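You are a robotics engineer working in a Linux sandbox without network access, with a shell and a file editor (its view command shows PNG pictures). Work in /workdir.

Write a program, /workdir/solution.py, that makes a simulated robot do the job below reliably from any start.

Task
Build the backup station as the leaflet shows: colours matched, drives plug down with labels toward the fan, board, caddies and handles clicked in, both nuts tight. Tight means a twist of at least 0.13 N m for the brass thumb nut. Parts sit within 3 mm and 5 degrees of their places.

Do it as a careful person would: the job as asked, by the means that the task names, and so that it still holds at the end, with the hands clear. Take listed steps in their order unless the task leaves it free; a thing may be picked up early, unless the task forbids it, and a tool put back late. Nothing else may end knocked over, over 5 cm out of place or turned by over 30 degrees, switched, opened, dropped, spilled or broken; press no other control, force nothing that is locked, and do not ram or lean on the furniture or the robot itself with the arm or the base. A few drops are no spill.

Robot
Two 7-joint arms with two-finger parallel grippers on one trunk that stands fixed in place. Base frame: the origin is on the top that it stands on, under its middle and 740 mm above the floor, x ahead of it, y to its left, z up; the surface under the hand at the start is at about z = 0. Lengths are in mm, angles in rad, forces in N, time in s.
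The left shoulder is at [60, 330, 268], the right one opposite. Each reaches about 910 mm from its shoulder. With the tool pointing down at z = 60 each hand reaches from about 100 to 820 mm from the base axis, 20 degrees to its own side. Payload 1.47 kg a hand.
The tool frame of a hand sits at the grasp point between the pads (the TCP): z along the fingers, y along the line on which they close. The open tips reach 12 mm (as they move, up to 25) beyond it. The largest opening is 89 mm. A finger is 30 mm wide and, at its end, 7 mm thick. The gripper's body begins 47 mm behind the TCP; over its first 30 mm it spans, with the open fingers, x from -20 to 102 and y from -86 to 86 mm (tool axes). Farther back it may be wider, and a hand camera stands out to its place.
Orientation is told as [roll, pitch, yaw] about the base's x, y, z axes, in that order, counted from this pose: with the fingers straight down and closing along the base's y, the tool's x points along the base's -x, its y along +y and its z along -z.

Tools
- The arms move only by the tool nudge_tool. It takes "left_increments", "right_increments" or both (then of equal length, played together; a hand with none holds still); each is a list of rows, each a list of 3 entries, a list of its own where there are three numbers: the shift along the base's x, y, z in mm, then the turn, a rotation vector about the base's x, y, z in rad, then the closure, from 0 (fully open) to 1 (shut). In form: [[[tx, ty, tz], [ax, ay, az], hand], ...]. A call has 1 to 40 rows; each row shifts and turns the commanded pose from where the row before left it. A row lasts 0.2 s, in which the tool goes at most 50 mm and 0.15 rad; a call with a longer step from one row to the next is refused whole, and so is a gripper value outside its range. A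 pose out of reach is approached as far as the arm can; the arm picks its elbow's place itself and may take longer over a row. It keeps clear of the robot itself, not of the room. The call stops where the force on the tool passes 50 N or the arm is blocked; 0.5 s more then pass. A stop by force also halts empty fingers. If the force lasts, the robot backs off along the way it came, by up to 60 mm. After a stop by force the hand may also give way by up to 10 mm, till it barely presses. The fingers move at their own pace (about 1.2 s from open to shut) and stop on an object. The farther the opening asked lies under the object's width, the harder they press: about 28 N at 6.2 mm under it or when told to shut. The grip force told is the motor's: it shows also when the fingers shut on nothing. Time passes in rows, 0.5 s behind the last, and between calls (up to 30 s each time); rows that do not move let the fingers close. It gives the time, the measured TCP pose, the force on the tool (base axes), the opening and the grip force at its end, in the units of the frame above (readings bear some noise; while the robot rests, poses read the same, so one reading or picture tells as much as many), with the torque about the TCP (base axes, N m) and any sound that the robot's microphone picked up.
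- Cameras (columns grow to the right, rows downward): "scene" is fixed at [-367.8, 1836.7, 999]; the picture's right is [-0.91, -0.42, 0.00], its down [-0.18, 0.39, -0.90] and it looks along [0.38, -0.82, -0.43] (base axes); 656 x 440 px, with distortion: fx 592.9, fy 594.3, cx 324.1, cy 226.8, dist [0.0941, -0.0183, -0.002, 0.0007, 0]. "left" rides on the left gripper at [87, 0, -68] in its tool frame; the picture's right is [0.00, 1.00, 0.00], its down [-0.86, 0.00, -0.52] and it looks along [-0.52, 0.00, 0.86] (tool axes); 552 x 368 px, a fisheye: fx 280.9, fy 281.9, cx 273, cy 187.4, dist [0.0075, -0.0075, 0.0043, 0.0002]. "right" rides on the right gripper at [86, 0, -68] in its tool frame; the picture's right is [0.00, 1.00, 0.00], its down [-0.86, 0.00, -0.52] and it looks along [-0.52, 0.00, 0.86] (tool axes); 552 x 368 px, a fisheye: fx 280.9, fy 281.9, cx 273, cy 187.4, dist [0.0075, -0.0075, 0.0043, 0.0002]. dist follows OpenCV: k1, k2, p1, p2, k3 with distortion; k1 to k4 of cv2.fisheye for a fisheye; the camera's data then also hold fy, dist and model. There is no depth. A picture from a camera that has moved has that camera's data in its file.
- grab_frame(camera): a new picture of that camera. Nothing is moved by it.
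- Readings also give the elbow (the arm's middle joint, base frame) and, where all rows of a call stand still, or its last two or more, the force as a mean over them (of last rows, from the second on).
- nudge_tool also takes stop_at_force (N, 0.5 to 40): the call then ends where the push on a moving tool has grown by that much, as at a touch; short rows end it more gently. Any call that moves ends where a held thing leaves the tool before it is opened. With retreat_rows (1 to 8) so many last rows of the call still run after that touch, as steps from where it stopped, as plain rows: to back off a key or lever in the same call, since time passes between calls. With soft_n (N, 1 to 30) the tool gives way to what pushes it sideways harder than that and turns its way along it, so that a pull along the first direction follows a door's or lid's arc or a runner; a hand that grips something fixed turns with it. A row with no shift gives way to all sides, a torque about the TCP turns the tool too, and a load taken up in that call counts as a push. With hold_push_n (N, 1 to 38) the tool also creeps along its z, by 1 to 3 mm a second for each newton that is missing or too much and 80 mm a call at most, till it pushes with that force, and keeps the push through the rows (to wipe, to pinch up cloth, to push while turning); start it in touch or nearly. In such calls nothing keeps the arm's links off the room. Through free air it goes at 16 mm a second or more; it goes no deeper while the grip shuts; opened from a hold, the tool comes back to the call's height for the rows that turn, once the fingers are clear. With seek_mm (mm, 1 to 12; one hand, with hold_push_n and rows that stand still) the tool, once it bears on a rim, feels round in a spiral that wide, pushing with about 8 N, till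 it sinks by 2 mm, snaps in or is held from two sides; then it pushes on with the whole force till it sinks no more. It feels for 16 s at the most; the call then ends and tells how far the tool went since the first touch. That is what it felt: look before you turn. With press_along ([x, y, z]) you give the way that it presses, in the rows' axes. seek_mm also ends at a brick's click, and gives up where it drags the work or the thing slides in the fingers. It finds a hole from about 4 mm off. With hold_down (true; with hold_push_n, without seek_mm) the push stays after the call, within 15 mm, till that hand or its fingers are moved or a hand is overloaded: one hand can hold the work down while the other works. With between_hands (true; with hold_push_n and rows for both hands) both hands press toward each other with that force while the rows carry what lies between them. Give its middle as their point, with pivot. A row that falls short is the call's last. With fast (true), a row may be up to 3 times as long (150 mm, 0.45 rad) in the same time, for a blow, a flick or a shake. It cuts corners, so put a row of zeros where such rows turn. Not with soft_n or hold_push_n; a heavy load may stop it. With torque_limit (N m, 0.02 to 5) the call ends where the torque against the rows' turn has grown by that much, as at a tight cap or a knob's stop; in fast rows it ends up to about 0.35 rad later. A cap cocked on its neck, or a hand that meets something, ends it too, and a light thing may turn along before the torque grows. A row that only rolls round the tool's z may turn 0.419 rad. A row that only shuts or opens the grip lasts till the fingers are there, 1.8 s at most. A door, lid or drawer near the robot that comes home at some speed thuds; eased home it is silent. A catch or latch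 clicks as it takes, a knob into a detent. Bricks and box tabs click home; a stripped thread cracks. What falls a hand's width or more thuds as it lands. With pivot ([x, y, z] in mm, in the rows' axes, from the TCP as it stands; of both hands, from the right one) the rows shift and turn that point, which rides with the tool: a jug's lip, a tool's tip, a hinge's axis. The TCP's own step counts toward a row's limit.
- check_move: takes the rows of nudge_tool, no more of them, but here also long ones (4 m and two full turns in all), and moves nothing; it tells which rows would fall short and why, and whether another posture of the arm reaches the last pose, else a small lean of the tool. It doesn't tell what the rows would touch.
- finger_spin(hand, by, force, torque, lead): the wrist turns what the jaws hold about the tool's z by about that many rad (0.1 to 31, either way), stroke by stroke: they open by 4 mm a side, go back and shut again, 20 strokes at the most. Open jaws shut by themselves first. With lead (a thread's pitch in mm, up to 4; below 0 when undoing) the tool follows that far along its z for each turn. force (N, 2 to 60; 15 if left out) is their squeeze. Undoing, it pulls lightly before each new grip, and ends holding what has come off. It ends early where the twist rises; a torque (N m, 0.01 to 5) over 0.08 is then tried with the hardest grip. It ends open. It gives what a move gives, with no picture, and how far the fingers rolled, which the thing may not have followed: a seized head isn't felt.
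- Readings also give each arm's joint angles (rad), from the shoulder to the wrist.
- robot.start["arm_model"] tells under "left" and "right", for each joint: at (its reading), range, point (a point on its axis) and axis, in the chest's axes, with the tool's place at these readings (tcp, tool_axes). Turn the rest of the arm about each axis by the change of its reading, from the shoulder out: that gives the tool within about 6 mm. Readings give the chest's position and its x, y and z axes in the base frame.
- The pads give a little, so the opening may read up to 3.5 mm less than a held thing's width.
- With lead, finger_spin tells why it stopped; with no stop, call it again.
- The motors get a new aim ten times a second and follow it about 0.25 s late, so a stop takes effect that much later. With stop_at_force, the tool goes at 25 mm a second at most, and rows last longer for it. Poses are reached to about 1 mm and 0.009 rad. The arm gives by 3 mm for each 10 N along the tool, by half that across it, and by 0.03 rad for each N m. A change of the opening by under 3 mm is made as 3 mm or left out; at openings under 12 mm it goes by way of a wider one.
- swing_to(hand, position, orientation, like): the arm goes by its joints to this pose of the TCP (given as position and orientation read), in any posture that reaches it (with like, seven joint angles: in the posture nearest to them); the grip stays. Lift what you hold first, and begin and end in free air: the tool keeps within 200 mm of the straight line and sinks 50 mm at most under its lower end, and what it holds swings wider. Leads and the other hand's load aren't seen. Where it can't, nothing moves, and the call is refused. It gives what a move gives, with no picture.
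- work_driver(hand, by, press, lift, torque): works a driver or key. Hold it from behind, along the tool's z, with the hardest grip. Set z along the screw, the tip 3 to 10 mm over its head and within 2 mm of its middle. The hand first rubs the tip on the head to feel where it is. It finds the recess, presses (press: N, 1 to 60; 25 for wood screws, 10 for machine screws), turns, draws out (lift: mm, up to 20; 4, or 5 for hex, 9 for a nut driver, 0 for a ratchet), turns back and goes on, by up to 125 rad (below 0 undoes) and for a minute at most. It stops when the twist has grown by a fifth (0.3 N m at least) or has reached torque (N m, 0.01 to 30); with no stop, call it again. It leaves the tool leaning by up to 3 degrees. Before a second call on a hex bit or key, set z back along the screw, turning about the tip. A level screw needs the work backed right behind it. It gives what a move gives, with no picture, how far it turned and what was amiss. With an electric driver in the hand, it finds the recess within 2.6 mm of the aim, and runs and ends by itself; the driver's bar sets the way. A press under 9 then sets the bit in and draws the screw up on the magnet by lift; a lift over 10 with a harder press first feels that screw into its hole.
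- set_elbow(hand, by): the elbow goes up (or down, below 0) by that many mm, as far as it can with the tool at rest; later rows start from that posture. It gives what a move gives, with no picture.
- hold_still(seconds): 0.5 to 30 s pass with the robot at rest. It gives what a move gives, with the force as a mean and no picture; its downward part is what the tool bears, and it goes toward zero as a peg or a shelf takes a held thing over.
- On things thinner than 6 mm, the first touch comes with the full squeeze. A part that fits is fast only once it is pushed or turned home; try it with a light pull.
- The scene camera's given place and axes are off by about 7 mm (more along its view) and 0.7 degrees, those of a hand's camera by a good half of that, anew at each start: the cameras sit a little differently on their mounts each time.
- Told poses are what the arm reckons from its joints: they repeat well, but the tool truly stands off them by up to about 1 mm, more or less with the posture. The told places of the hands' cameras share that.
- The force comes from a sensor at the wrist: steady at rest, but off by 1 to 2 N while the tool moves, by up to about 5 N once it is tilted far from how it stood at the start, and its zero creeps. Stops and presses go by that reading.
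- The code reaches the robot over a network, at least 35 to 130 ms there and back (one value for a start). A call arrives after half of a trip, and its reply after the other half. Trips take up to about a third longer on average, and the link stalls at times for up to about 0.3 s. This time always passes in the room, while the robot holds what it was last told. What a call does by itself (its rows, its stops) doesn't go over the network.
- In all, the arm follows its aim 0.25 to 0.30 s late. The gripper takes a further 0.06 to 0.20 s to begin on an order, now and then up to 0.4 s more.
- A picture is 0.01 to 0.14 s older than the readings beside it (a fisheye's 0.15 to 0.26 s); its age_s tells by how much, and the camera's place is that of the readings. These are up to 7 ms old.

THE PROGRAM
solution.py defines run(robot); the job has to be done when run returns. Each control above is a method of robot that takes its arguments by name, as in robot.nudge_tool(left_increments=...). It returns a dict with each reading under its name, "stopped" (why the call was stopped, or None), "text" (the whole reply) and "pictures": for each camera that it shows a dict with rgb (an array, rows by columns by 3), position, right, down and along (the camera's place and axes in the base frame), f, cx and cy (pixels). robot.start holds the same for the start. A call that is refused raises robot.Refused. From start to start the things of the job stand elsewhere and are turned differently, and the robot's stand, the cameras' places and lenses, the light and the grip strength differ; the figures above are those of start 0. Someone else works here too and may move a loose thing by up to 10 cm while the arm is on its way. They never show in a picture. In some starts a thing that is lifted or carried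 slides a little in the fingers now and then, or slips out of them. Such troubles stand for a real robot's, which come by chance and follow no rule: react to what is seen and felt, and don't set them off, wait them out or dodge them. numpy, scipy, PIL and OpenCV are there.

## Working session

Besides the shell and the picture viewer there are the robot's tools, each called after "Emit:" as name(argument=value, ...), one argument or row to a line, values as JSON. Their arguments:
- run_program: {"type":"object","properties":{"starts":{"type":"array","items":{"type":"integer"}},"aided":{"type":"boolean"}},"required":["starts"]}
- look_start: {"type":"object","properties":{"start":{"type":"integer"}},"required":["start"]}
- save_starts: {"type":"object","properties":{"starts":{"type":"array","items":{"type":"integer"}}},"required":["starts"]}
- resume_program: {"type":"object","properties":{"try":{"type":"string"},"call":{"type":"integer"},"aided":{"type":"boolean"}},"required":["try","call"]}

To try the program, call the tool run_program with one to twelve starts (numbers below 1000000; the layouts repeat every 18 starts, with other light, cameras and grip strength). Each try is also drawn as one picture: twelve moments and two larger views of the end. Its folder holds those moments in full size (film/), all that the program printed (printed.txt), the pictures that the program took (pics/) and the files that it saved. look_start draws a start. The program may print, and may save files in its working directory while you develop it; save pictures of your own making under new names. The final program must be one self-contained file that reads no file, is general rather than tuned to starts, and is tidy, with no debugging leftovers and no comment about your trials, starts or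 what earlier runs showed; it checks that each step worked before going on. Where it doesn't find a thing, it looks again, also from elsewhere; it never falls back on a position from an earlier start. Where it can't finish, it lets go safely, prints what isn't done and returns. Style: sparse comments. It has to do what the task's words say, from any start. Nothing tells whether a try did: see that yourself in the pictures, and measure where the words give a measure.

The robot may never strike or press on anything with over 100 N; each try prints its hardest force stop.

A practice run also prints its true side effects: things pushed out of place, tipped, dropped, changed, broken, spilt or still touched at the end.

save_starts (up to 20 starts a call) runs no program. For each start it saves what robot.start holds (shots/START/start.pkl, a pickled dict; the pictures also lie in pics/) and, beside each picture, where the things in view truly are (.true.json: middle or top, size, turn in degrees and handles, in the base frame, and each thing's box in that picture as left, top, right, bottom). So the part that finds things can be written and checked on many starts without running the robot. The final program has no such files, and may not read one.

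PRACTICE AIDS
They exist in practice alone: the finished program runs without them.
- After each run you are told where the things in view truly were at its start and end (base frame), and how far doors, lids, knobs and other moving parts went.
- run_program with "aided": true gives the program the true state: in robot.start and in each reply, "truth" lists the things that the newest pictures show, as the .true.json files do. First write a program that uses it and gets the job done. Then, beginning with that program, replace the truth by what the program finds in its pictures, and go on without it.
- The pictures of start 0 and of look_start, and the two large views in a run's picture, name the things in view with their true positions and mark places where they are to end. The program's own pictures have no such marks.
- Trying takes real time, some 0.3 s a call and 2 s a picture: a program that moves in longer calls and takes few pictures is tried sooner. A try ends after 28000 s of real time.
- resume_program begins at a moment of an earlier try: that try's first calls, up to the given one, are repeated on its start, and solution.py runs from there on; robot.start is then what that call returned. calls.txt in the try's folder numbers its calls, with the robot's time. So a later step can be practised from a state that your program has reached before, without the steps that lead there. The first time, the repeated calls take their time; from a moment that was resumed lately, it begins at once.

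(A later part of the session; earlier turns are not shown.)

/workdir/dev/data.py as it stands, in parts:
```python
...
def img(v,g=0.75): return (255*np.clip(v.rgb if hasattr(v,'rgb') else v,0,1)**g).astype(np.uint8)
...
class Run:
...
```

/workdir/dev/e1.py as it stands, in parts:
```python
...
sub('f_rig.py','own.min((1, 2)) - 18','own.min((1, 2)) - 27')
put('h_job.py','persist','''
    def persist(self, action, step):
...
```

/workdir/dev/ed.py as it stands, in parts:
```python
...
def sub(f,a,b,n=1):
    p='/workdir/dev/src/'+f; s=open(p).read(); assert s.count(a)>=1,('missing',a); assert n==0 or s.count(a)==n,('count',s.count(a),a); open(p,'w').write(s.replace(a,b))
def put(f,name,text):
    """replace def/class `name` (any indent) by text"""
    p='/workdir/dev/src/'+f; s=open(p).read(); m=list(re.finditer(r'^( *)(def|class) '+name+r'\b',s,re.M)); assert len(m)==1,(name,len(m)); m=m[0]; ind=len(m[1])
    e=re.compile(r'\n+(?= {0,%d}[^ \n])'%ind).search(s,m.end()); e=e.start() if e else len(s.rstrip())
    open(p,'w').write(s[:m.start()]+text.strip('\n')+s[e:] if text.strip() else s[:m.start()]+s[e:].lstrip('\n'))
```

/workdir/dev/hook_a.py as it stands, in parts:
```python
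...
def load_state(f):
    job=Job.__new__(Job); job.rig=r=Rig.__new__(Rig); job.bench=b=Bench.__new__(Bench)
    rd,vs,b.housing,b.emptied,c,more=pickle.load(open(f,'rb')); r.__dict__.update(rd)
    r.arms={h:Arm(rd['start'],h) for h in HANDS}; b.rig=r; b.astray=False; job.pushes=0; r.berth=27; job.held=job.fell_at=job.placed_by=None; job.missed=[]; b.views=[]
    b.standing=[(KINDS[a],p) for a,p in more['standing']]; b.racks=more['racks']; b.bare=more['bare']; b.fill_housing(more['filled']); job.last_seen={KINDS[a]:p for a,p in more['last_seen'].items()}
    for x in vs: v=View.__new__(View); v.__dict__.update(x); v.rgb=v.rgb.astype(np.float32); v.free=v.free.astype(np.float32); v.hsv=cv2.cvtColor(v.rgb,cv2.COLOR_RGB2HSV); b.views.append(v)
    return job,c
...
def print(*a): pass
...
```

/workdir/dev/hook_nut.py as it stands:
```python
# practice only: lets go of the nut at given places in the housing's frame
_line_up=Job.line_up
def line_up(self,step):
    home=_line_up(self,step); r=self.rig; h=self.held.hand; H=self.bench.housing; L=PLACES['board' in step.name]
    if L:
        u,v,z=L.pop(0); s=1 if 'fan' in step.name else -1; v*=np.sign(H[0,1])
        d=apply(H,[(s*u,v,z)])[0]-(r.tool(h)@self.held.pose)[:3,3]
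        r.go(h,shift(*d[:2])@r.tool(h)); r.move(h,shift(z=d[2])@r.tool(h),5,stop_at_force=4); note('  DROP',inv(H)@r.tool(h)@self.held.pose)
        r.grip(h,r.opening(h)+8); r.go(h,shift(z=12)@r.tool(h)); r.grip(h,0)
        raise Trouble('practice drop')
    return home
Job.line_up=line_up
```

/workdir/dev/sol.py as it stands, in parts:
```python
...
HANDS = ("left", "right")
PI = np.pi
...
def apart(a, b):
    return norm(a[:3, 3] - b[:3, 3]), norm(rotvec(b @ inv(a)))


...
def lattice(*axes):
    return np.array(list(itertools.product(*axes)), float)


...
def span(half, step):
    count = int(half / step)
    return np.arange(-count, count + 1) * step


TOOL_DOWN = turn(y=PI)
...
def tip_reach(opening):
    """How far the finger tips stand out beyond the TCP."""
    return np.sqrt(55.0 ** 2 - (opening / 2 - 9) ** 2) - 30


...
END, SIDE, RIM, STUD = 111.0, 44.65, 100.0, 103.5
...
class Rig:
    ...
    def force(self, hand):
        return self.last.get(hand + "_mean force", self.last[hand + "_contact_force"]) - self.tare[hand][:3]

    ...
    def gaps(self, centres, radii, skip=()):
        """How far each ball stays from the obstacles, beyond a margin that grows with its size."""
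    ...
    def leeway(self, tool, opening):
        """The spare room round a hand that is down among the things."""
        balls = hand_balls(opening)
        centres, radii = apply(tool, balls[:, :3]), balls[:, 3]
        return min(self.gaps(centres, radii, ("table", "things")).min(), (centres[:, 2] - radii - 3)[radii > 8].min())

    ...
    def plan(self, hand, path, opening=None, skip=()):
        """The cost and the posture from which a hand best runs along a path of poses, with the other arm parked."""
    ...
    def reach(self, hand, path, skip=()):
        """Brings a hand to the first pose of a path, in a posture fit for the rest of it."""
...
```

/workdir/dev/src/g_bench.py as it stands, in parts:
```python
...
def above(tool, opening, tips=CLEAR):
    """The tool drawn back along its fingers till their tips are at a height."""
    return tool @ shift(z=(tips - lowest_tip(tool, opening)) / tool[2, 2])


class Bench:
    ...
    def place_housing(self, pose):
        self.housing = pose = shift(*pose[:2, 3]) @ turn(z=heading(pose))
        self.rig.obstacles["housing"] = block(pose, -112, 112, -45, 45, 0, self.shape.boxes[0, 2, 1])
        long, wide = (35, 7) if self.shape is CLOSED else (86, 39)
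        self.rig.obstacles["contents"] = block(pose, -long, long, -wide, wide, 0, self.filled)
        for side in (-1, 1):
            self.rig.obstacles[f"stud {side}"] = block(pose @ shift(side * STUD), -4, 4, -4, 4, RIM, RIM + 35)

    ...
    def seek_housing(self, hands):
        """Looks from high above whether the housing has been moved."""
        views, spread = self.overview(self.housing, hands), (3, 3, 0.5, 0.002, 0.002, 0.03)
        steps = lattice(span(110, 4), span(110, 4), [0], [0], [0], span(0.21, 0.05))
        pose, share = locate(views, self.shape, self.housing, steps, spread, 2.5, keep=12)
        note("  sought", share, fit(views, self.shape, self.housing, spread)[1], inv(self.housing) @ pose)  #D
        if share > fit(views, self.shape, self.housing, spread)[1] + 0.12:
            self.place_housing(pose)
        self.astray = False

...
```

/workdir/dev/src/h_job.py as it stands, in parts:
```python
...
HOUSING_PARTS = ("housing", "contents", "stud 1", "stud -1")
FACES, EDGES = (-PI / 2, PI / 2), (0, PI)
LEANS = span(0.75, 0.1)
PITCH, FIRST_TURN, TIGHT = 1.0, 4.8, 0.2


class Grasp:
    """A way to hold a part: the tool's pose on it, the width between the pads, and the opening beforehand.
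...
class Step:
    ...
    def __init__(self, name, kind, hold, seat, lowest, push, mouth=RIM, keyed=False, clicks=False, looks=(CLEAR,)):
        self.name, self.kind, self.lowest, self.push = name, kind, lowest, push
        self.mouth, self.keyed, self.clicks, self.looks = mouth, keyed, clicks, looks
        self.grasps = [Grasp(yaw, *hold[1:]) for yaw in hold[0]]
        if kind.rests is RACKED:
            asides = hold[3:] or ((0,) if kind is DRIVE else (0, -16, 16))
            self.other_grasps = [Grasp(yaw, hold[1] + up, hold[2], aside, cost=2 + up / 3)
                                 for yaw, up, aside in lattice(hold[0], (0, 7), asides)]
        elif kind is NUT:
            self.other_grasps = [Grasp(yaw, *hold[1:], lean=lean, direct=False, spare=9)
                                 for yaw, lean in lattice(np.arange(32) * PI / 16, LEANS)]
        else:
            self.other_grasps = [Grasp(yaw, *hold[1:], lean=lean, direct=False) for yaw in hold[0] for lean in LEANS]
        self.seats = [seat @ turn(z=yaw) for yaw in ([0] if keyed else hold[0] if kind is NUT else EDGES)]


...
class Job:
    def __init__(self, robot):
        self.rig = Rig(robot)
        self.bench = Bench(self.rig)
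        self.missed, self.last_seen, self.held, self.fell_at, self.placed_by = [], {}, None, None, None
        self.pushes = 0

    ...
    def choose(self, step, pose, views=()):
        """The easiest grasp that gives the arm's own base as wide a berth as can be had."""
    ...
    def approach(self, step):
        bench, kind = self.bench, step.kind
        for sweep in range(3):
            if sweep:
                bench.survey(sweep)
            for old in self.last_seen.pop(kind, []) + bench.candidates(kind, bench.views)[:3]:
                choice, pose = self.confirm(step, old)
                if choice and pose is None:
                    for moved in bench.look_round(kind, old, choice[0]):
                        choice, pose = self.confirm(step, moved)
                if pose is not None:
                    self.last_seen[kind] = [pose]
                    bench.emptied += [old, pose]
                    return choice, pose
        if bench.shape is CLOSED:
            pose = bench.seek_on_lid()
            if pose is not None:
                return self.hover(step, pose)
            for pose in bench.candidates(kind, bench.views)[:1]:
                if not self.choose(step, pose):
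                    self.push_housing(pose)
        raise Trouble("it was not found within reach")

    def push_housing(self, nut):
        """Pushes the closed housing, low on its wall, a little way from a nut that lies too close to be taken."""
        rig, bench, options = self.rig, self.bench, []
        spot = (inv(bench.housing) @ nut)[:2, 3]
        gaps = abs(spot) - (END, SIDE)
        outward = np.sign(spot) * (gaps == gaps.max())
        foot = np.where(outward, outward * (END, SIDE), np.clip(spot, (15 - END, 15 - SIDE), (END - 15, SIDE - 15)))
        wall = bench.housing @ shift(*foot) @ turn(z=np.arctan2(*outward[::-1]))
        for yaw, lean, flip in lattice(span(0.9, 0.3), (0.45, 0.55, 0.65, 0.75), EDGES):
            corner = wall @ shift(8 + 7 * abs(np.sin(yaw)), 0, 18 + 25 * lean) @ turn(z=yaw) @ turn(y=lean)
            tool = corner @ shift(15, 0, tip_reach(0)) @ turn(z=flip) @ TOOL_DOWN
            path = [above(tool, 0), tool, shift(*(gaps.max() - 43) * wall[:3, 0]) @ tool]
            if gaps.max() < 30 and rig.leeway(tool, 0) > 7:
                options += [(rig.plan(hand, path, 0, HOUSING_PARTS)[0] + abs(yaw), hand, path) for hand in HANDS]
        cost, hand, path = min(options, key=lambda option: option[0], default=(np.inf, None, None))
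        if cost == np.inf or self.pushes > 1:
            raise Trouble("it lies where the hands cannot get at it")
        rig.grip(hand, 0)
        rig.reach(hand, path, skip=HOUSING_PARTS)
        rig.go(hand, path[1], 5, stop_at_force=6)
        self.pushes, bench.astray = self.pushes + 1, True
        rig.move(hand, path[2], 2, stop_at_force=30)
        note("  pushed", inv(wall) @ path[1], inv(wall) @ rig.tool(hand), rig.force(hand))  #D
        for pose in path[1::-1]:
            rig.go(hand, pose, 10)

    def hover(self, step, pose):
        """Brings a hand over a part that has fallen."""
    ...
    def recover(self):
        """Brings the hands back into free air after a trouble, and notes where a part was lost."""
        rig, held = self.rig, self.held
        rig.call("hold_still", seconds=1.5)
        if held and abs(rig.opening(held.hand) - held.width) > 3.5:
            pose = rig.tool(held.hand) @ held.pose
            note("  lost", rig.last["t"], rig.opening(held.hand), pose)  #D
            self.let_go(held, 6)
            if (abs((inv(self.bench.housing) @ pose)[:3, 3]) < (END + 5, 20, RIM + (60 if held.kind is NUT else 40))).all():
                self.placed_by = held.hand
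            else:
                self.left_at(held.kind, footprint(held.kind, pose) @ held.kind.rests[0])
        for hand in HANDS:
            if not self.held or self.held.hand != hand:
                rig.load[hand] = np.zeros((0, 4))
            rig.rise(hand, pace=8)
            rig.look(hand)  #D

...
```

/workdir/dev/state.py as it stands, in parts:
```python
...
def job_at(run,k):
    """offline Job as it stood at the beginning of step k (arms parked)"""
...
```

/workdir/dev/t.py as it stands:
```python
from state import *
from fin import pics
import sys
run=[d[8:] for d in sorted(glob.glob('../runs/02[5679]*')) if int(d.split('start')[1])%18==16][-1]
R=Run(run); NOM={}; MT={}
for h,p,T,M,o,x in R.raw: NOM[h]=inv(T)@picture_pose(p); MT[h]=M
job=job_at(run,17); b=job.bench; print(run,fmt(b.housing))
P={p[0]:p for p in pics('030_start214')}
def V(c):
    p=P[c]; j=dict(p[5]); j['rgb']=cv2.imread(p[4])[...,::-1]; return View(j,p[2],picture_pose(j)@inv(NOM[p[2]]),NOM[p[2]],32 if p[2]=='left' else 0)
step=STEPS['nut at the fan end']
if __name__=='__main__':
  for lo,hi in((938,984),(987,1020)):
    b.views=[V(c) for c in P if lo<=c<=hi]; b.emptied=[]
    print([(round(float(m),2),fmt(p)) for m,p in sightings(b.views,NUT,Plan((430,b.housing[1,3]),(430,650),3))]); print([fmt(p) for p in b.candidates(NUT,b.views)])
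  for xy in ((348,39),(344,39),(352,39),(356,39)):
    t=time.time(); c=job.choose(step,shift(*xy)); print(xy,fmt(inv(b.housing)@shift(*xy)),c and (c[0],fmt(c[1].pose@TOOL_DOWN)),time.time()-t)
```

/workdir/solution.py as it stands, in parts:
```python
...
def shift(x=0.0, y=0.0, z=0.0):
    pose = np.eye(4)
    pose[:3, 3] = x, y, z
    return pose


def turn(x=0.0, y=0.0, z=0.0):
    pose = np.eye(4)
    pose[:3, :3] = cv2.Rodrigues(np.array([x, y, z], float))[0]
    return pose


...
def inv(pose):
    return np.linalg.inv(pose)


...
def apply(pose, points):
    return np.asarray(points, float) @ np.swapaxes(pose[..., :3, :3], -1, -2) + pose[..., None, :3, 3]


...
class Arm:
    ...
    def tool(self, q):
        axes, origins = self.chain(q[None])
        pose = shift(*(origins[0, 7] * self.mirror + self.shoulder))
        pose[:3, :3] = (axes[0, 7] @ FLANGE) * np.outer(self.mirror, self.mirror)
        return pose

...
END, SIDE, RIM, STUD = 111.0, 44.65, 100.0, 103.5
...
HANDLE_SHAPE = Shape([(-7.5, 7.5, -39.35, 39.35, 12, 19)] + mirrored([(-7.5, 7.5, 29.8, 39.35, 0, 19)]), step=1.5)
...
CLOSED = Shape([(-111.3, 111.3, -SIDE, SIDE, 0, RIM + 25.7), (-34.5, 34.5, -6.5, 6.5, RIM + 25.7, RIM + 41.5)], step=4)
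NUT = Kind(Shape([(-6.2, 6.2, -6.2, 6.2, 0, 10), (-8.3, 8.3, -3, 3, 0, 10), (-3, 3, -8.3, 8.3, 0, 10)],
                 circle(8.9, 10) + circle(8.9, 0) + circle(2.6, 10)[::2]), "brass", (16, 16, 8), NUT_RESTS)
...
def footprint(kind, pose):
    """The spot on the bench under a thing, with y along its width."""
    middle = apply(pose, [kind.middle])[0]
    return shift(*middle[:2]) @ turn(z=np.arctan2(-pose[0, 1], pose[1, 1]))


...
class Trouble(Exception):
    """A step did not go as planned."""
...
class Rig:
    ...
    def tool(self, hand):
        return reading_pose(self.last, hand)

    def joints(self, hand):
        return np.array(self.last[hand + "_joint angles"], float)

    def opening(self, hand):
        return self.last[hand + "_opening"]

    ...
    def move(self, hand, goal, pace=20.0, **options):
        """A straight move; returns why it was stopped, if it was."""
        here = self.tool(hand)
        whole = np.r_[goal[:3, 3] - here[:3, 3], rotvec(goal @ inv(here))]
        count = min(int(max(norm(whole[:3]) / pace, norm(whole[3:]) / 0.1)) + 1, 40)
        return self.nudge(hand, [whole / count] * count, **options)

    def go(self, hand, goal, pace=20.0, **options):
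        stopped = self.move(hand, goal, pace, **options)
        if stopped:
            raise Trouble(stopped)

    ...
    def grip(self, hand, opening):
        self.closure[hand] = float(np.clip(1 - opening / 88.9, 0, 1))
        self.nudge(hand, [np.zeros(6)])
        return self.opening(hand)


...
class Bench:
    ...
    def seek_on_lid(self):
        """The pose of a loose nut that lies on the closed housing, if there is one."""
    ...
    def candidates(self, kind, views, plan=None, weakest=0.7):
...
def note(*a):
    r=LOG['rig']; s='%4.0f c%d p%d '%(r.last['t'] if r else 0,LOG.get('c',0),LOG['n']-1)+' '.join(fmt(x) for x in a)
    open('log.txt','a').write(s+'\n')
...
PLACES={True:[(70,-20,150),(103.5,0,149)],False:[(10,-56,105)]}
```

```bash
cd /workdir/dev && cat > nl <<'EOF'
#!/bin/bash
grep "==\|DROP\|TROUBLE\|on lid\|pushed\|sought\|taken\|relocate\|proud\|DONE\|FAILED\|Error\|lost\|line " $(ls -d ../runs/0*| tail -1)/log.txt | cut -c1-150
EOF
chmod +x nl; ./nl
```

```text
   0 c876 p-1 == nut at the board end 
1329 c890 p1   taken 1329.3 18.0 <0.6 0.0 -0.9|0 0 0>
1346 c902 p4   DROP <-69.8 -20.9 149.9|-1 2 -782>
1349 c905 p4   TROUBLE practice drop
1351 c906 p4   lost 1351.2 0.00 <447.5 56.7 161.8|1 3 -2507>
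1378 c921 p8   taken 1377.9 18.0 <0.0 0.0 0.0|0 3 0>
1394 c934 p11   DROP <-103.8 0.1 148.9|-4 1 -2361>
1397 c937 p11   TROUBLE practice drop
1399 c938 p11   lost 1399.2 0.00 <473.2 87.5 161.6|2 -4 2201>
1574 c1072 p52   on lid <-66.0 -21.0 0.0|0 0 0> 0.90 <-69.0 -20.9 -0.0|0 0 -0> 0.90 0.86
1585 c1080 p53   taken 1584.7 18.0 <0.2 0.0 0.2|0 5 0>
1768 c1115 p56   proud 10.4 [-0.50 -0.70 2.80] 
1770 c1118 p57   TROUBLE it does not go home
1778 c1126 p60   sought 0.64 0.64 <2.2 0.1 0.1|-0 0 -2>
1810 c1137 p60   proud 10.5 [0.40 -2.00 2.70] 
1812 c1140 p61   TROUBLE it does not go home
1819 c1148 p64   sought 0.76 0.76 <-0.3 0.3 0.1|-0 -0 -0>
1878 c1159 p64   proud 10.4 [0.90 -0.20 2.50] 
1879 c1162 p65   TROUBLE it does not go home
1887 c1170 p68   sought 0.68 0.68 <1.8 -0.0 0.1|-0 0 -4>
1927 c1181 p68   proud 10.6 [0.50 -0.30 2.70] 
1928 c1184 p69   TROUBLE it does not go home
1936 c1192 p72   sought 0.67 0.67 <1.8 0.0 0.1|0 0 -4>
1970 c1203 p72   proud 10.6 [1.10 0.20 3.00] 
1972 c1206 p73   TROUBLE it does not go home
1979 c1214 p76   sought 0.78 0.78 <-0.7 0.5 0.1|-0 0 -1>
2009 c1225 p76   proud 10.5 [0.20 -0.10 3.40] 
2010 c1228 p77   TROUBLE it does not go home
2010 c1228 p77 FAILED Traceback (most recent call last):
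  File "solution.py", line 2130, in run
  File "solution.py", line 2039, in persist
  File "solution.py", line 2009, in install
  File "solution.py", line 1972, in press_home
```

```bash
cd /workdir/dev && cat > e.py <<'EOF'
from ed import *
sub('h_job.py','RIM + (60 if held.kind is NUT else 40)','np.inf if held.kind is NUT else RIM + 40')
EOF
./py e.py; ./rs 027_start162 16 17 hook_nut.py; echo "PLACES={True:[(103.5,0,149)],False:[(102,2,160),(10,-56,105)]}" >> ../solution.py
```

```text
c876 p123 == nut at the board end 
```

Emit:
resume_program(
  try="027_start162",
  call=876,
)

```text
start 162: the program ran to its end; ended at 2392 s after 529 calls; force stops 0; side effects: none; picture: runs/036_start162/film.png
truly, at the start (base frame, mm): backup station housing middle [458.0, -16.0, 68.0], turned -98.0 degrees; backup drive middle [498.0, 317.0, 56.0], turned -94.0 degrees; backup drive middle [495.0, 279.0, 56.0], turned 86.0 degrees; backup drive middle [493.0, 241.0, 56.0], turned 86.0 degrees; backup drive middle [490.0, 204.0, 56.0], turned -94.0 degrees; case fan middle [487.0, 160.0, 46.0], turned -94.0 degrees; dust filter middle [384.0, -446.0, 55.0], turned -87.0 degrees; station lid middle [270.0, -6.0, 21.0], turned 24.0 degrees; red caddy middle [376.0, -278.0, 52.0], turned -87.0 degrees; red caddy handle middle [651.0, 238.0, 8.0], turned -12.0 degrees; yellow caddy middle [381.0, -367.0, 52.0], turned -87.0 degrees; yellow caddy handle middle [305.0, 356.0, 8.0], turned -132.0 degrees; green caddy middle [374.0, -233.0, 52.0], turned -87.0 degrees; green caddy handle middle [363.0, 141.0, 8.0], turned 107.0 degrees; blue caddy middle [378.0, -323.0, 52.0], turned -87.0 degrees; blue caddy handle middle [249.0, 212.0, 8.0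], turned -137.0 degrees
truly, at the end (base frame, mm): backup station housing middle [466.0, -19.0, 68.0], turned -95.0 degrees; station lid middle [466.0, -20.0, 121.0], turned 85.0 degrees; brass thumb nut middle [457.0, -123.0, 131.0], turned -56.0 degrees; brass thumb nut middle [474.0, 85.0, 131.0], turned -96.0 degrees; caddy rack middle [379.0, -341.0, 13.0], turned -87.0 degrees; locking pin middle [407.0, 501.0, 14.0], turned -97.0 degrees; locking pin middle [411.0, 541.0, 14.0], turned -97.0 degrees; white thermal switch middle [416.0, 581.0, 20.0], turned -97.0 degrees; white contact bridge middle [479.0, 493.0, 20.0], turned -97.0 degrees; blue contact bridge middle [484.0, 532.0, 20.0], turned -97.0 degrees; contact block middle [458.0, 556.0, 8.0], turned -97.0 degrees; yellow fuse middle [421.0, 621.0, 20.0], turned -97.0 degrees; red contact bridge middle [489.0, 572.0, 20.0], turned -97.0 degrees; white contact bridge middle [493.0, 612.0, 20.0], turned -97.0 degrees; drive rack middle [492.0, 237.0, 13.0], turned -94.0 degrees
```

```bash
cd /workdir/dev && ./nl; grep spin $(ls -d ../runs/0*| tail -1)/log.txt | cut -c1-150
```

```text
   0 c876 p-1 == nut at the board end 
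1328 c890 p1   taken 1328.3 18.0 <0.5 0.0 -0.7|-0 0 0>
1344 c902 p4   DROP <-103.9 0.0 148.9|-7 -6 -779>
1347 c905 p4   TROUBLE practice drop
1349 c906 p4   lost 1349.1 0.00 <472.7 86.8 161.0|-9 3 -2501>
1543 c925 p6   proud 0.64 [1.30 -0.40 2.60] 
1545 c928 p7 == nut at the fan end 
1570 c943 p9   taken 1570.3 18.0 <0.3 0.0 0.2|0 2 -0>
1586 c955 p12   DROP <101.4 1.9 159.7|5 9 -1569>
1589 c958 p12   TROUBLE practice drop
1591 c959 p12   lost 1591.0 0.00 <443.4 -118.0 172.5|-15 -3 2989>
1608 c969 p14   TROUBLE it is not on its stud
1799 c1118 p59   on lid <91.5 6.0 0.0|0 0 0> 0.74 <95.7 1.2 8.4|-1375 1093 1375> 0.66 1.00
1809 c1125 p60   taken 1809.2 16.4 <0.0 -0.0 -0.0|-0 2 0>
1825 c1135 p62   relocate <320.0 0.0 0.0|0 0 1571> -0.00 0.78 -0.78
1881 c1161 p65   taken 1880.8 16.7 <-0.5 0.0 0.3|0 4 0>
1895 c1173 p68   DROP <9.9 -55.6 125.5|2 -7 1570>
1898 c1176 p68   TROUBLE practice drop
1900 c1177 p68   lost 1900.5 0.00 <401.0 -19.5 137.8|-3 -5 -157>
2063 c1292 p101   pushed <32.1 -0.0 44.6|3062 -0 -701> <24.4 -0.6 43.4|3062 3 -681> [2.40 0.90 3.30]
2067 c1294 p101   TROUBLE it was not found within reach
2076 c1302 p104   sought 0.67 0.11 <2.9 8.1 0.2|-0 -0 65>
2116 c1327 p109   taken 2115.8 17.7 <0.2 -0.0 0.0|0 5 0>
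2135 c1339 p111   relocate <320.0 0.0 0.0|0 0 -785> 0.64 0.64 1.00
2193 c1365 p114   taken 2192.6 18.0 <-0.6 0.0 -0.3|0 0 0>
2381 c1395 p117   proud 0.84 [0.10 0.80 3.40] 
2383 c1398 p118 ALL DONE
1424 c916 p6     ! finger_spin {'fingers rolled': 21.118, 'strokes': 7}
1424 c916 p6   spin 2.31 [0.79 0.41 -0.29] 27.6 
1492 c917 p6     ! finger_spin {'fingers rolled': 12.078, 'strokes': 8}
1492 c917 p6   spin 1.20 [0.73 0.76 -0.49] 27.3 
1534 c918 p6     ! finger_spin {'stopped': 'the twist at the wrist rose to the torque asked for', 'fingers rolled': 3.508, 'strokes': 6}
1534 c918 p6   spin 1.25 [0.87 0.44 -0.06] 26.0 the twist at the wrist rose to the torque asked for
2288 c1385 p117     ! finger_spin {'fingers rolled': 16.406, 'strokes': 6}
2288 c1385 p117   spin 3.27 [-0.16 0.00 -0.06] 26.7 
2348 c1386 p117     ! finger_spin {'fingers rolled': 15.708, 'strokes': 6}
2348 c1386 p117   spin 1.05 [-0.52 -0.12 -0.09] 26.0 
2370 c1387 p117     ! finger_spin {'stopped': 'the twist at the wrist rose to the torque asked for', 'fingers rolled': 1.466, 'strokes': 3}
2370 c1387 p117   spin 0.85 [-0.37 0.03 -0.02] 26.0 the twist at the wrist rose to the torque asked for
```

```bash
cd /workdir/dev && cat > e.py <<'EOF'
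from ed import *
sub('h_job.py','''        if bench.shape is CLOSED:
            pose = bench.seek_on_lid()
            if pose is not None:
                return self.hover(step, pose)
            for pose in bench.candidates(kind, bench.views)[:1]:
                if not self.choose(step, pose):
                    self.push_housing(pose)
''','''        pose = bench.seek_on_lid() if bench.shape is CLOSED else None
        if pose is not None:
            return self.hover(step, pose)
        for pose in bench.candidates(kind, bench.views)[:1]:
            if bench.filled and kind.high[2] < 30 and not self.choose(step, pose):
                self.push_housing(footprint(kind, pose))
                raise Trouble("it lay too close to the housing")
''')
sub('h_job.py','def push_housing(self, nut):','def push_housing(self, part):')
sub('h_job.py','Pushes the closed housing, low on its wall, a little way from a nut that','Pushes the housing, low on its wall, a little way from a small part that')
sub('h_job.py','(inv(bench.housing) @ nut)','(inv(bench.housing) @ part)')
EOF
./py e.py; cat > hook_nut.py <<'EOF'
# practice only: lets go of parts at given places in the housing's frame
_line_up=Job.line_up
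def line_up(self,step):
    home=_line_up(self,step); r=self.rig; h=self.held.hand; H=self.bench.housing; L=next((v for k,v in PLACES.items() if k in step.name),[])
    if L:
        u,v,z,*a=L.pop(0); s=-1 if 'board' in step.name else 1; v*=np.sign(H[0,1])
        if 'handle' in step.name: r.go(h,shift(z=15)@r.tool(h))
        d=apply(H,[(s*u,v,z)])[0]-(r.tool(h)@self.held.pose)[:3,3]
        r.go(h,shift(*d[:2])@r.tool(h)@turn(z=-np.sign(r.joints(h)[6])*sum(a))); r.move(h,shift(z=d[2])@r.tool(h),5,stop_at_force=4); note('  DROP',inv(H)@r.tool(h)@self.held.pose)
        r.grip(h,r.opening(h)+8); r.go(h,shift(z=12)@r.tool(h)); r.grip(h,0)
        raise Trouble('practice drop')
    return home
Job.line_up=line_up
EOF
./rs 027_start164 14 17 hook_nut.py; echo "PLACES={'red handle':[(-20,-60,100,1.57)],'board':[(123,5,128)],'fan':[(70,57,128)]}" >> ../solution.py
```

```text
c717 p106 == red handle 
```

Emit:
resume_program(
  try="027_start164",
  call=717,
)

```text
start 164: the program ran to its end; ended at 3506 s after 1727 calls; force stops 0; side effects: none; picture: runs/037_start164/film.png
truly, at the start (base frame, mm): backup station housing middle [418.0, -93.0, 68.0], turned -106.0 degrees; backup drive middle [519.0, 235.0, 56.0], turned -99.0 degrees; backup drive middle [513.0, 197.0, 56.0], turned 81.0 degrees; backup drive middle [507.0, 160.0, 56.0], turned 81.0 degrees; backup drive middle [502.0, 122.0, 56.0], turned -99.0 degrees; case fan middle [495.0, 79.0, 46.0], turned -99.0 degrees; dust filter middle [356.0, -470.0, 55.0], turned -99.0 degrees; station lid middle [177.0, -114.0, 21.0], turned -146.0 degrees; red caddy middle [382.0, -303.0, 52.0], turned -99.0 degrees; red caddy handle middle [225.0, 40.0, 8.0], turned 107.0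 degrees; yellow caddy middle [368.0, -392.0, 52.0], turned -99.0 degrees; yellow caddy handle middle [359.0, 283.0, 10.0], turned -97.0 degrees; green caddy middle [389.0, -259.0, 52.0], turned -99.0 degrees; green caddy handle middle [297.0, 140.0, 8.0], turned -7.0 degrees; blue caddy middle [375.0, -348.0, 52.0], turned -99.0 degrees; blue caddy handle middle [371.0, 72.0, 8.0], turned 163.0 degrees
truly, at the end (base frame, mm): backup station housing middle [418.0, -93.0, 68.0], turned -107.0 degrees; station lid middle [419.0, -94.0, 121.0], turned -107.0 degrees; brass thumb nut middle [448.0, 6.0, 131.0], turned 61.0 degrees; caddy rack middle [372.0, -365.0, 13.0], turned -99.0 degrees; white contact bridge middle [507.0, 418.0, 20.0], turned -104.0 degrees; blue contact bridge middle [517.0, 456.0, 20.0], turned -104.0 degrees; contact block middle [495.0, 483.0, 8.0], turned -104.0 degrees; red contact bridge middle [527.0, 495.0, 20.0], turned -104.0 degrees; white contact bridge middle [536.0, 534.0, 20.0], turned -104.0 degrees
```

```bash
cd /workdir/dev && ./nl
```

```text
   0 c717 p-1 == red handle 
1084 c731 p1   taken 1084.2 78.8 <-0.7 -0.0 -0.1|-0 0 -0>
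1104 c742 p3   taken 1104.0 15.3 <-0.6 0.0 -0.8|0 -4 -0>
1128 c757 p6   DROP <-20.3 -59.1 108.1|-30 -36 1567>
1132 c760 p6   TROUBLE practice drop
1134 c761 p6   lost 1134.0 0.00 <366.7 -57.9 119.7|-43 3 -293>
1269 c871 p39   TROUBLE stopped in row 30 (right hand): the force on the tool changed by as much as was asked; the commanded pose now lies on the row'
1409 c981 p72   TROUBLE stopped in row 30 (right hand): the force on the tool changed by as much as was asked; the commanded pose now lies on the row'
1553 c1092 p105   pushed <32.1 -0.0 44.6|3062 -0 -701> <24.4 -1.5 48.4|3059 10 -692> [-2.60 1.10 3.40]
1557 c1094 p105   TROUBLE it lay too close to the housing
1566 c1103 p108   sought 0.85 0.85 <-1.1 -0.5 0.1|-0 0 -0>
1700 c1208 p139   pushed <32.1 0.0 44.6|3062 -0 -701> <24.1 -0.7 47.7|3059 8 -692> [-2.90 -0.40 3.40]
1704 c1210 p139   TROUBLE it lay too close to the housing
1712 c1218 p142   sought 0.86 0.84 <-0.9 -0.2 0.2|-0 0 -2>
1795 c1289 p161   taken 1795.2 78.8 <-0.3 -0.0 0.1|-0 -0 0>
1809 c1299 p163   relocate <300.0 0.0 0.0|-0 -0 -2356> -0.48 -0.48 0.00
1850 c1322 p165   taken 1849.6 78.8 <-0.5 0.0 0.3|-0 -4 -0>
1866 c1333 p167   taken 1866.5 14.8 <-0.4 0.0 -0.3|0 1 -0>
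1935 c1388 p170   proud 0.14 [0.00 -0.40 3.40] snap
1937 c1391 p171 == lid 
1954 c1402 p172   taken 1954.4 14.0 <-0.0 0.0 0.3|0 -1 -0>
1990 c1429 p175   proud 0.14 [0.60 -0.20 3.70] 
1992 c1432 p176 == nut at the board end 
2019 c1442 p178   taken 2018.7 16.8 <0.2 0.0 -0.3|0 3 -0>
2035 c1453 p180   relocate <300.0 0.0 0.0|0 0 785> 0.48 0.48 1.00
2081 c1477 p183   taken 2080.7 18.1 <0.1 0.0 0.0|0 0 0>
2098 c1489 p186   DROP <-123.4 5.2 127.4|1 2 3>
2102 c1492 p186   TROUBLE practice drop
2104 c1493 p186   lost 2103.6 0.00 <458.2 25.7 140.1|3 1 -1857>
2164 c1528 p193   taken 2164.2 17.6 <0.1 0.0 -0.1|-0 -2 -0>
2349 c1558 p196   proud 0.44 [-0.20 -0.90 3.40] 
2351 c1561 p197 == nut at the fan end 
2482 c1666 p230   TROUBLE it lies where the hands cannot get at it
2621 c1776 p265   TROUBLE it lies where the hands cannot get at it
2765 c1886 p300   TROUBLE it lies where the hands cannot get at it
2909 c1996 p335   TROUBLE it lies where the hands cannot get at it
3053 c2106 p370   TROUBLE it lies where the hands cannot get at it
3200 c2216 p405   TROUBLE it lies where the hands cannot get at it
3346 c2326 p440   TROUBLE it lies where the hands cannot get at it
3489 c2436 p475   TROUBLE it lies where the hands cannot get at it
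3489 c2436 p475 FAILED  return action(step)
  File "solution.py", line 1997, in install
  File "solution.py", line 1742, in fetch
  File "solution.py", line 1682, in approach
  File "solution.py", line 1702, in push_housing
```

```bash
cd /workdir/dev && grep "candidates" ../runs/037_start164/log.txt | awk '$1>1134' | cut -c1-140 | sed -n '2,6p;24,30p'; ./py -c "
from data import *
R=Run('037_start164'); cv2.imwrite('/tmp/a.png',np.vstack([np.hstack([img(R[k]) for k in ks]) for ks in ((108,160),(229,230))])[...,::-1])"
```

```text
1202 c823 p25   candidates [[0.65 [358.1 -54.2]]]
1251 c867 p39   candidates [[0.74 [358.2 -54.1]]]
1251 c867 p39   candidates [[0.74 [358.2 -54.1]]]
1277 c877 p41   candidates [[0.74 [358.2 -54.1]]]
1342 c933 p58   candidates [[0.67 [358.9 -53.7]]]
2138 c1513 p191   candidates [[0.78 [266.4 -280.1]]]
2351 c1561 p197   candidates [[0.81 [278.6 -339.0]] [0.75 [192.1 -345.9]] [0.32 [415.9 409.1]] [0.31 [532.3 378.4]] [0.25 [485.6 399.7]]]
2417 c1616 p214   candidates [[0.68 [427.3 35.3]] [0.38 [409.6 415.8]] [0.32 [531.6 378.5]] [0.29 [535.0 42.9]] [0.26 [487.7 399.9]]]
2471 c1660 p228   candidates [[0.73 [427.7 35.2]] [0.41 [544.0 401.6]] [0.33 [532.5 62.7]] [0.29 [415.6 407.8]] [0.24 [513.5 391.7]]]
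2482 c1666 p230   candidates [[0.73 [427.7 35.2]] [0.41 [544.0 401.6]] [0.33 [532.5 62.7]] [0.29 [415.6 407.8]] [0.24 [513.5 391.7]]]
2493 c1671 p232   candidates [[0.73 [427.7 35.2]] [0.41 [544.0 401.6]] [0.33 [532.5 62.7]] [0.29 [415.6 407.8]] [0.24 [513.5 391.7]]]
2558 c1726 p249   candidates [[0.67 [427.4 35.4]] [0.35 [537.6 384.3]] [0.31 [416.0 408.4]] [0.25 [534.2 41.9]] [0.25 [464.0 395.5]]]
```

View /tmp/a.png

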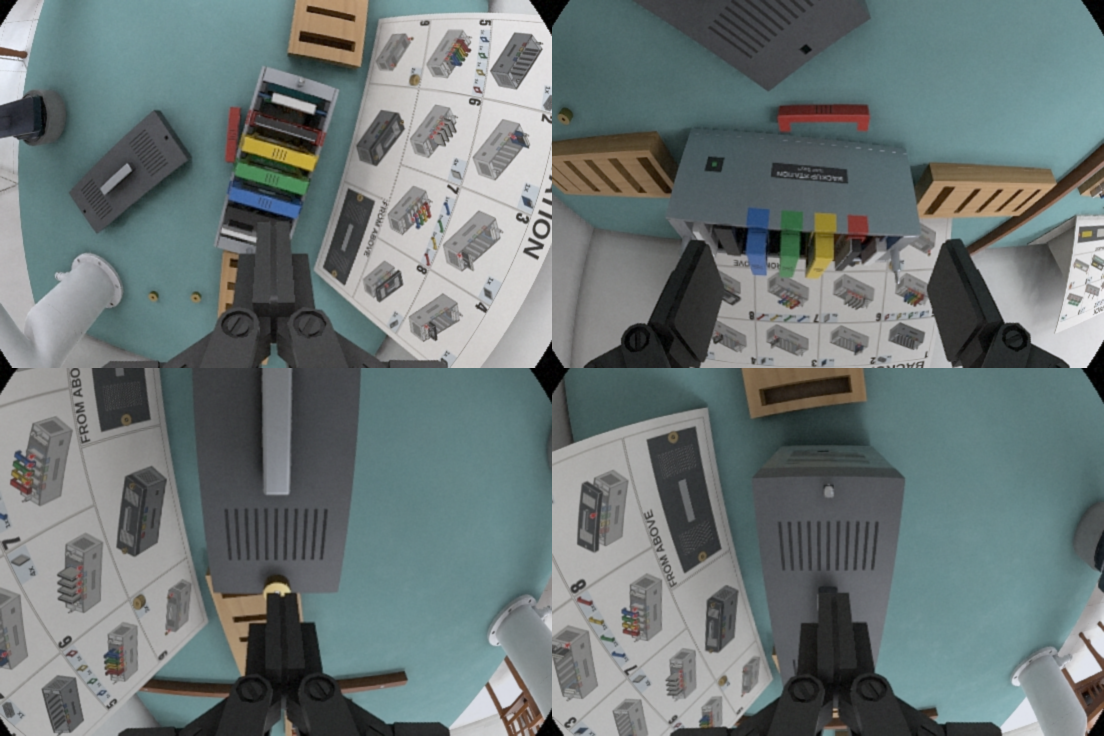

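```bash
cd /workdir/dev && cat > e.py <<'EOF'
from ed import *
put('h_job.py','push_housing','''
    def would_free(self, step, pose, end, way):
        """Whether one end of the housing has room to swing so far, and a little less would bring a part within reach."""
        rig, bench, housing = self.rig, self.bench, self.bench.housing
        full, less = (housing @ shift(-end * END) @ turn(z=end * by / (END + PUSH_AT)) @ shift(end * END)
                      for by in (way, way - 9 * np.sign(way)))
        before, after = (rig.gaps(apply(place, CLOSED.points), 0, ("table", "things", *HOUSING_PARTS)).min()
                         for place in (housing, full))
        bench.place_housing(less)
        freed = after > min(before - 3, 2) and self.choose(step, pose)
        bench.place_housing(housing)
        return bool(freed)

    def plan_push(self, end, way):
        """The cost, hand and path for a push with shut fingertips, so low on the wall that the housing does not tip."""
        side, options = -np.sign(way), [(np.inf, None, None)]
        wall = self.bench.housing @ shift(end * PUSH_AT, side * SIDE) @ turn(z=side * PI / 2)
        for yaw, lean, flip in lattice(span(0.95, 0.3), (0.35, 0.45, 0.55, 0.65, 0.75), EDGES):
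            corner = wall @ shift(8 + 7 * abs(np.sin(yaw)), 0, 23 + 28 * lean) @ turn(z=yaw) @ turn(y=lean)
            tool = corner @ shift(15, 0, tip_reach(0)) @ turn(z=flip) @ TOOL_DOWN
            path = [above(tool, 0), tool, shift(*-(abs(way) + 12) * wall[:3, 0]) @ tool]
            if self.rig.leeway(tool, 0) > 7:
                options += [(self.rig.plan(hand, path, 0, HOUSING_PARTS)[0] + abs(yaw) + lean, hand, path) for hand in HANDS]
        return min(options, key=lambda option: option[0])

    def make_room(self, step, pose):
        """Pushes one end of the housing a little way from a small part that lies too close to it to be taken."""
        rig = self.rig
        for way, end in lattice((-22, 22, -34, 34, -48, 48), (-1, 1)):
            if self.pushed + abs(way) < 72 and self.would_free(step, pose, end, way):
                cost, hand, path = self.plan_push(end, way)
                if cost < np.inf:
                    break
        else:
            raise Trouble("it lies where the hands cannot get at it")
        note("  push", end, way, hand, cost)  #D
        rig.grip(hand, 0)
        rig.reach(hand, path, skip=HOUSING_PARTS)
        rig.go(hand, path[1], 5, stop_at_force=6)
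        self.pushed, self.bench.astray = self.pushed + abs(way), True
        rig.move(hand, path[2], 2, stop_at_force=30)
        note("  pushed", apart(path[1], rig.tool(hand)), rig.force(hand), rig.last["stopped"])  #D
        for place in path[1::-1]:
            rig.go(hand, place, 10)
''')
sub('h_job.py','self.push_housing(footprint(kind, pose))','self.make_room(step, pose)')
sub('h_job.py','self.pushes = 0','self.pushed = 0')
sub('h_job.py','''PITCH, FIRST_TURN, TIGHT = 1.0, 4.8, 0.2
''','''PITCH, FIRST_TURN, TIGHT = 1.0, 4.8, 0.2
PUSH_AT = 90
''')
sub('g_bench.py','span(0.21, 0.05))','span(0.31, 0.05))')
EOF
./py e.py; sed -i 's/job.pushes=0/job.pushed=0/' hook_a.py; ./mk; cat > t1.py <<'EOF'
from t import *
class Go(Exception): pass
def nt(*a):
    if a[0]=='  push': raise Go('%d'%abs(a[2]))
sol.note=nt
for run in ['025_start124']+[d[8:] for d in sorted(glob.glob('../runs/027*'))[:7]]:
  job=job_at(run,17); H=job.bench.housing; o=[]; t=time.time()
  for u,v in [(u,v) for v in (-55,55) for u in (-90,0,90)]+[(-126,-27),(-122,0),(122,0),(122,25)]:
    pose=H@shift(u,v); side='e' if abs(u)>100 else 'n' if pose[0,3]<(H@shift(u,0))[0,3]-10 else 'f'
    if job.rig.gaps(pose[None,:3,3]+(0,0,5),0,('table','things'))[0]<8: o.append('--'); continue
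    try: job.choose(step,pose) or job.make_room(step,pose); o.append(side+'0')
    except Go as e: o.append(side+str(e))
    except Trouble: o.append(side+'X')
  print(run,*o,'%.0fs'%(time.time()-t),flush=True)
EOF
./py t1.py
```

```text
025_start124 <403.7 -46.3 0.0|-0 -0 -1646>
025_start124 n22 n34 n22 f34 f48 f34 e48 eX eX e34 65s
027_start162 n22 n34 n22 f34 f48 f34 eX eX eX e34 67s
027_start163 n22 nX nX fX fX fX eX eX eX eX 51s
027_start164 n22 n34 n22 f34 f48 f34 e48 eX eX eX 74s
027_start165 n22 n34 n22 f34 f48 f34 e22 eX eX e34 65s
027_start166 nX n34 n22 fX fX f34 eX eX eX e34 60s
027_start167 n22 n34 n22 f34 f48 f34 e22 eX eX e34 66s
027_start168 n22 n34 n22 f34 f48 f34 eX eX eX e34 64s
```

```bash
cd /workdir/dev && ./rs 027_start164 14 17 hook_nut.py; echo "PLACES={'red handle':[(-20,-60,100,1.57)],'fan':[(70,57,128)]}" >> ../solution.py
```

```text
c717 p106 == red handle 
```

Emit:
resume_program(
  try="027_start164",
  call=717,
)

```text
start 164: the program ran to its end; ended at 2004 s after 779 calls; force stops 0; side effects: none; picture: runs/038_start164/film.png
truly, at the start (base frame, mm): backup station housing middle [418.0, -93.0, 68.0], turned -106.0 degrees; backup drive middle [519.0, 235.0, 56.0], turned -99.0 degrees; backup drive middle [513.0, 197.0, 56.0], turned 81.0 degrees; backup drive middle [507.0, 160.0, 56.0], turned 81.0 degrees; backup drive middle [502.0, 122.0, 56.0], turned -99.0 degrees; case fan middle [495.0, 79.0, 46.0], turned -99.0 degrees; dust filter middle [356.0, -470.0, 55.0], turned -99.0 degrees; station lid middle [177.0, -114.0, 21.0], turned -146.0 degrees; red caddy middle [382.0, -303.0, 52.0], turned -99.0 degrees; red caddy handle middle [225.0, 40.0, 8.0], turned 107.0 degrees;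 yellow caddy middle [368.0, -392.0, 52.0], turned -99.0 degrees; yellow caddy handle middle [359.0, 283.0, 10.0], turned -97.0 degrees; green caddy middle [389.0, -259.0, 52.0], turned -99.0 degrees; green caddy handle middle [297.0, 140.0, 8.0], turned -7.0 degrees; blue caddy middle [375.0, -348.0, 52.0], turned -99.0 degrees; blue caddy handle middle [371.0, 72.0, 8.0], turned 163.0 degrees
truly, at the end (base frame, mm): backup station housing middle [418.0, -93.0, 68.0], turned -107.0 degrees; backup drive middle [409.0, -124.0, 64.0], turned -107.0 degrees; backup drive middle [433.0, -43.0, 64.0], turned -107.0 degrees; backup drive middle [425.0, -70.0, 64.0], turned -107.0 degrees; backup drive middle [417.0, -97.0, 64.0], turned -107.0 degrees; case fan middle [401.0, -152.0, 64.0], turned -106.0 degrees; dust filter middle [394.0, -174.0, 59.0], turned 73.0 degrees; station lid middle [177.0, -114.0, 21.0], turned -146.0 degrees; red caddy middle [433.0, -44.0, 56.0], turned -107.0 degrees; red caddy handle middle [356.0, -52.0, 10.0], turned 156.0 degrees; yellow caddy handle middle [425.0, -70.0, 112.0], turned -107.0 degrees; green caddy handle middle [417.0, -97.0, 112.0], turned -106.0 degrees; blue caddy middle [409.0, -124.0, 56.0], turned -107.0 degrees; blue caddy handle middle [409.0, -124.0, 112.0], turned -107.0 degrees; controller board middle [441.0, -19.0, 60.0], turned -106.0 degrees; brass thumb nut middle [191.0, -347.0, 5.0], turned 45.0 degrees
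```

```bash
cd /workdir/dev && sed -i 's/pushed/push/' nl; ./nl
```

```text
   0 c717 p-1 == red handle 
1083 c729 p1   taken 1082.8 78.8 <-0.5 -0.0 -0.1|-0 -2 0>
1100 c740 p3   taken 1100.5 15.3 <-0.2 0.0 0.3|-0 3 0>
1125 c755 p6   DROP <-20.2 -58.0 105.3|10 -3 1562>
1128 c758 p6   TROUBLE practice drop
1131 c759 p6   lost 1130.6 0.00 <368.5 -57.6 117.1|3 -9 -299>
1250 c865 p39   TROUBLE it lies where the hands cannot get at it
1369 c969 p72   TROUBLE it lies where the hands cannot get at it
1491 c1073 p105   TROUBLE it lies where the hands cannot get at it
1614 c1177 p138   TROUBLE it lies where the hands cannot get at it
1740 c1281 p171   TROUBLE it lies where the hands cannot get at it
1865 c1385 p204   TROUBLE it lies where the hands cannot get at it
1992 c1489 p237   TROUBLE it lies where the hands cannot get at it
1992 c1489 p237 FAILED .py", line 2058, in persist
  File "solution.py", line 2016, in install
  File "solution.py", line 1761, in fetch
  File "solution.py", line 1683, in approach
  File "solution.py", line 1720, in make_room
```

```bash
cd /workdir/dev && cat > e.py <<'EOF'
from ed import *
sub('h_job.py','''        self.seats = [seat @''','''        if kind.shape is HANDLE_SHAPE:
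            self.other_grasps += [Grasp(yaw, 2, 2 * kind.high[1], lean=lean, direct=False, cost=6)
                                  for yaw, lean in lattice(EDGES, LEANS)]
        self.seats = [seat @''')
EOF
./py e.py; ./rs 027_start164 14 17 hook_nut.py; echo "PLACES={'red handle':[(-20,-60,100,1.57),(-50,-54,100,1.57)],'fan':[(70,57,128)]}" >> ../solution.py
```

```text
c717 p106 == red handle 
```

Emit:
resume_program(
  try="027_start164",
  call=717,
)

```text
start 164: the program ran to its end; ended at 2454 s after 747 calls; force stops 0; side effects: none; picture: runs/039_start164/film.png
truly, at the start (base frame, mm): backup station housing middle [418.0, -93.0, 68.0], turned -106.0 degrees; backup drive middle [519.0, 235.0, 56.0], turned -99.0 degrees; backup drive middle [513.0, 197.0, 56.0], turned 81.0 degrees; backup drive middle [507.0, 160.0, 56.0], turned 81.0 degrees; backup drive middle [502.0, 122.0, 56.0], turned -99.0 degrees; case fan middle [495.0, 79.0, 46.0], turned -99.0 degrees; dust filter middle [356.0, -470.0, 55.0], turned -99.0 degrees; station lid middle [177.0, -114.0, 21.0], turned -146.0 degrees; red caddy middle [382.0, -303.0, 52.0], turned -99.0 degrees; red caddy handle middle [225.0, 40.0, 8.0], turned 107.0 degrees; yellow caddy middle [368.0, -392.0, 52.0], turned -99.0 degrees; yellow caddy handle middle [359.0, 283.0, 10.0], turned -97.0 degrees; green caddy middle [389.0, -259.0, 52.0], turned -99.0 degrees; green caddy handle middle [297.0, 140.0, 8.0], turned -7.0 degrees; blue caddy middle [375.0, -348.0, 52.0], turned -99.0 degrees; blue caddy handle middle [371.0, 72.0, 8.0], turned 163.0 degrees
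truly, at the end (base frame, mm): backup station housing middle [410.0, -91.0, 68.0], turned -111.0 degrees; station lid middle [410.0, -90.0, 121.0], turned -111.0 degrees; brass thumb nut middle [448.0, 6.0, 131.0], turned -124.0 degrees; brass thumb nut middle [373.0, -188.0, 131.0], turned -131.0 degrees; caddy rack middle [372.0, -366.0, 13.0], turned -99.0 degrees; locking pin middle [437.0, 435.0, 14.0], turned -104.0 degrees; locking pin middle [446.0, 474.0, 14.0], turned -104.0 degrees; white thermal switch middle [456.0, 513.0, 20.0], turned -104.0 degrees; yellow fuse middle [466.0, 552.0, 20.0], turned -104.0 degrees; white contact bridge middle [507.0, 418.0, 20.0], turned -104.0 degrees; blue contact bridge middle [517.0, 456.0, 20.0], turned -104.0 degrees; contact block middle [495.0, 483.0, 8.0], turned -104.0 degrees; red contact bridge middle [527.0, 495.0, 20.0], turned -104.0 degrees; white contact bridge middle [536.0, 534.0, 20.0], turned -104.0 degrees
```

```bash
cd /workdir/dev && ./nl
```

```text
   0 c717 p-1 == red handle 
1084 c730 p1   taken 1083.9 78.8 <0.0 -0.0 -0.0|-0 0 0>
1102 c741 p3   taken 1102.1 15.3 <0.4 0.0 -0.2|-0 9 0>
1126 c756 p6   DROP <-20.2 -58.8 107.0|16 11 1564>
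1130 c759 p6   TROUBLE practice drop
1132 c760 p6   lost 1131.8 0.00 <367.0 -57.6 118.4|17 -6 -295>
1220 c837 p27   taken 1220.1 78.8 <0.0 0.0 0.5|-0 -2 -0>
1238 c849 p29   taken 1237.8 14.8 <-0.1 0.0 0.0|-0 -4 -0>
1263 c866 p32   DROP <-48.8 -53.7 99.5|1 -9 -1575>
1267 c869 p32   TROUBLE practice drop
1269 c870 p32   lost 1268.8 0.00 <380.5 -31.0 112.5|9 6 2850>
1358 c943 p53   taken 1358.1 78.8 <0.4 -0.0 0.7|0 -0 -0>
1373 c953 p55   relocate <300.0 0.0 0.0|0 0 785> -0.39 -0.39 0.00
1411 c974 p57   taken 1410.7 78.8 <-0.3 0.0 0.1|0 -4 0>
1429 c985 p59   taken 1429.2 14.8 <0.5 0.0 -0.0|0 -1 -0>
1466 c1011 p62   push 13 [-0.30 -0.30 12.0] 1.44
1467 c1012 p62   push 25 [-0.90 -0.50 24.5] 0.34
1470 c1013 p62   proud 0.44 [0.90 0.00 3.00] snap
1472 c1016 p63 == lid 
1496 c1029 p64   taken 1495.5 14.0 <-0.6 0.0 -0.5|-0 -1 0>
1523 c1048 p67   push 13 [-1.30 0.40 11.9] 0.34
1524 c1049 p67   proud 0.34 [0.60 -0.20 3.90] 
1526 c1052 p68 == nut at the board end 
1558 c1067 p70   taken 1558.0 16.4 <-0.1 0.0 -0.3|0 -1 -0>
1576 c1078 p72   relocate <300.0 0.0 0.0|0 0 3142> 0.48 0.48 1.00
1614 c1095 p74   taken 1613.6 18.1 <0.1 0.0 0.0|0 2 0>
1798 c1124 p77   proud 0.54 [-0.30 -0.30 3.00] 
1800 c1127 p78 == nut at the fan end 
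1829 c1143 p80   taken 1828.6 17.6 <0.3 0.0 0.3|-0 3 -0>
1851 c1159 p83   DROP <69.5 57.0 127.1|-6 -0 3140>
1854 c1162 p83   TROUBLE practice drop
1856 c1163 p83   lost 1856.1 0.00 <452.2 -176.6 139.8|-3 3 1284>
1994 c1275 p118   push 1.00 -22.0 right 0.84
2015 c1279 p118   pushed [25.5 0.02] [12.0 -7.80 4.00] None
2020 c1281 p118   TROUBLE it lay too close to the housing
2027 c1289 p121   sought 0.80 0.19 <-0.8 -9.2 0.2|1 0 -86>
2045 c1298 p123   TROUBLE stopped in row 5 (right hand): the force on the tool changed by as much as was asked; the commanded pose now lies on the row
2070 c1313 p127   TROUBLE stopped in row 5 (right hand): the force on the tool changed by as much as was asked; the commanded pose now lies on the row
2095 c1328 p131   TROUBLE stopped in row 5 (right hand): the force on the tool changed by as much as was asked; the commanded pose now lies on the row
2123 c1347 p135   taken 2123.4 17.6 <0.2 -0.0 0.6|-0 -1 0>
2134 c1355 p137   relocate <300.0 20.0 0.0|0 0 785> 0.48 0.48 1.00
2204 c1392 p143   taken 2203.9 18.1 <1.0 -0.0 0.1|0 -2 0>
2217 c1401 p145   relocate <300.0 20.0 0.0|0 0 0> -0.39 -0.39 1.00
2258 c1421 p147   taken 2257.5 17.6 <0.0 0.0 0.3|0 -2 0>
2446 c1454 p150   proud 0.54 [-1.40 -0.40 3.00] 
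2447 c1457 p151 ALL DONE
```

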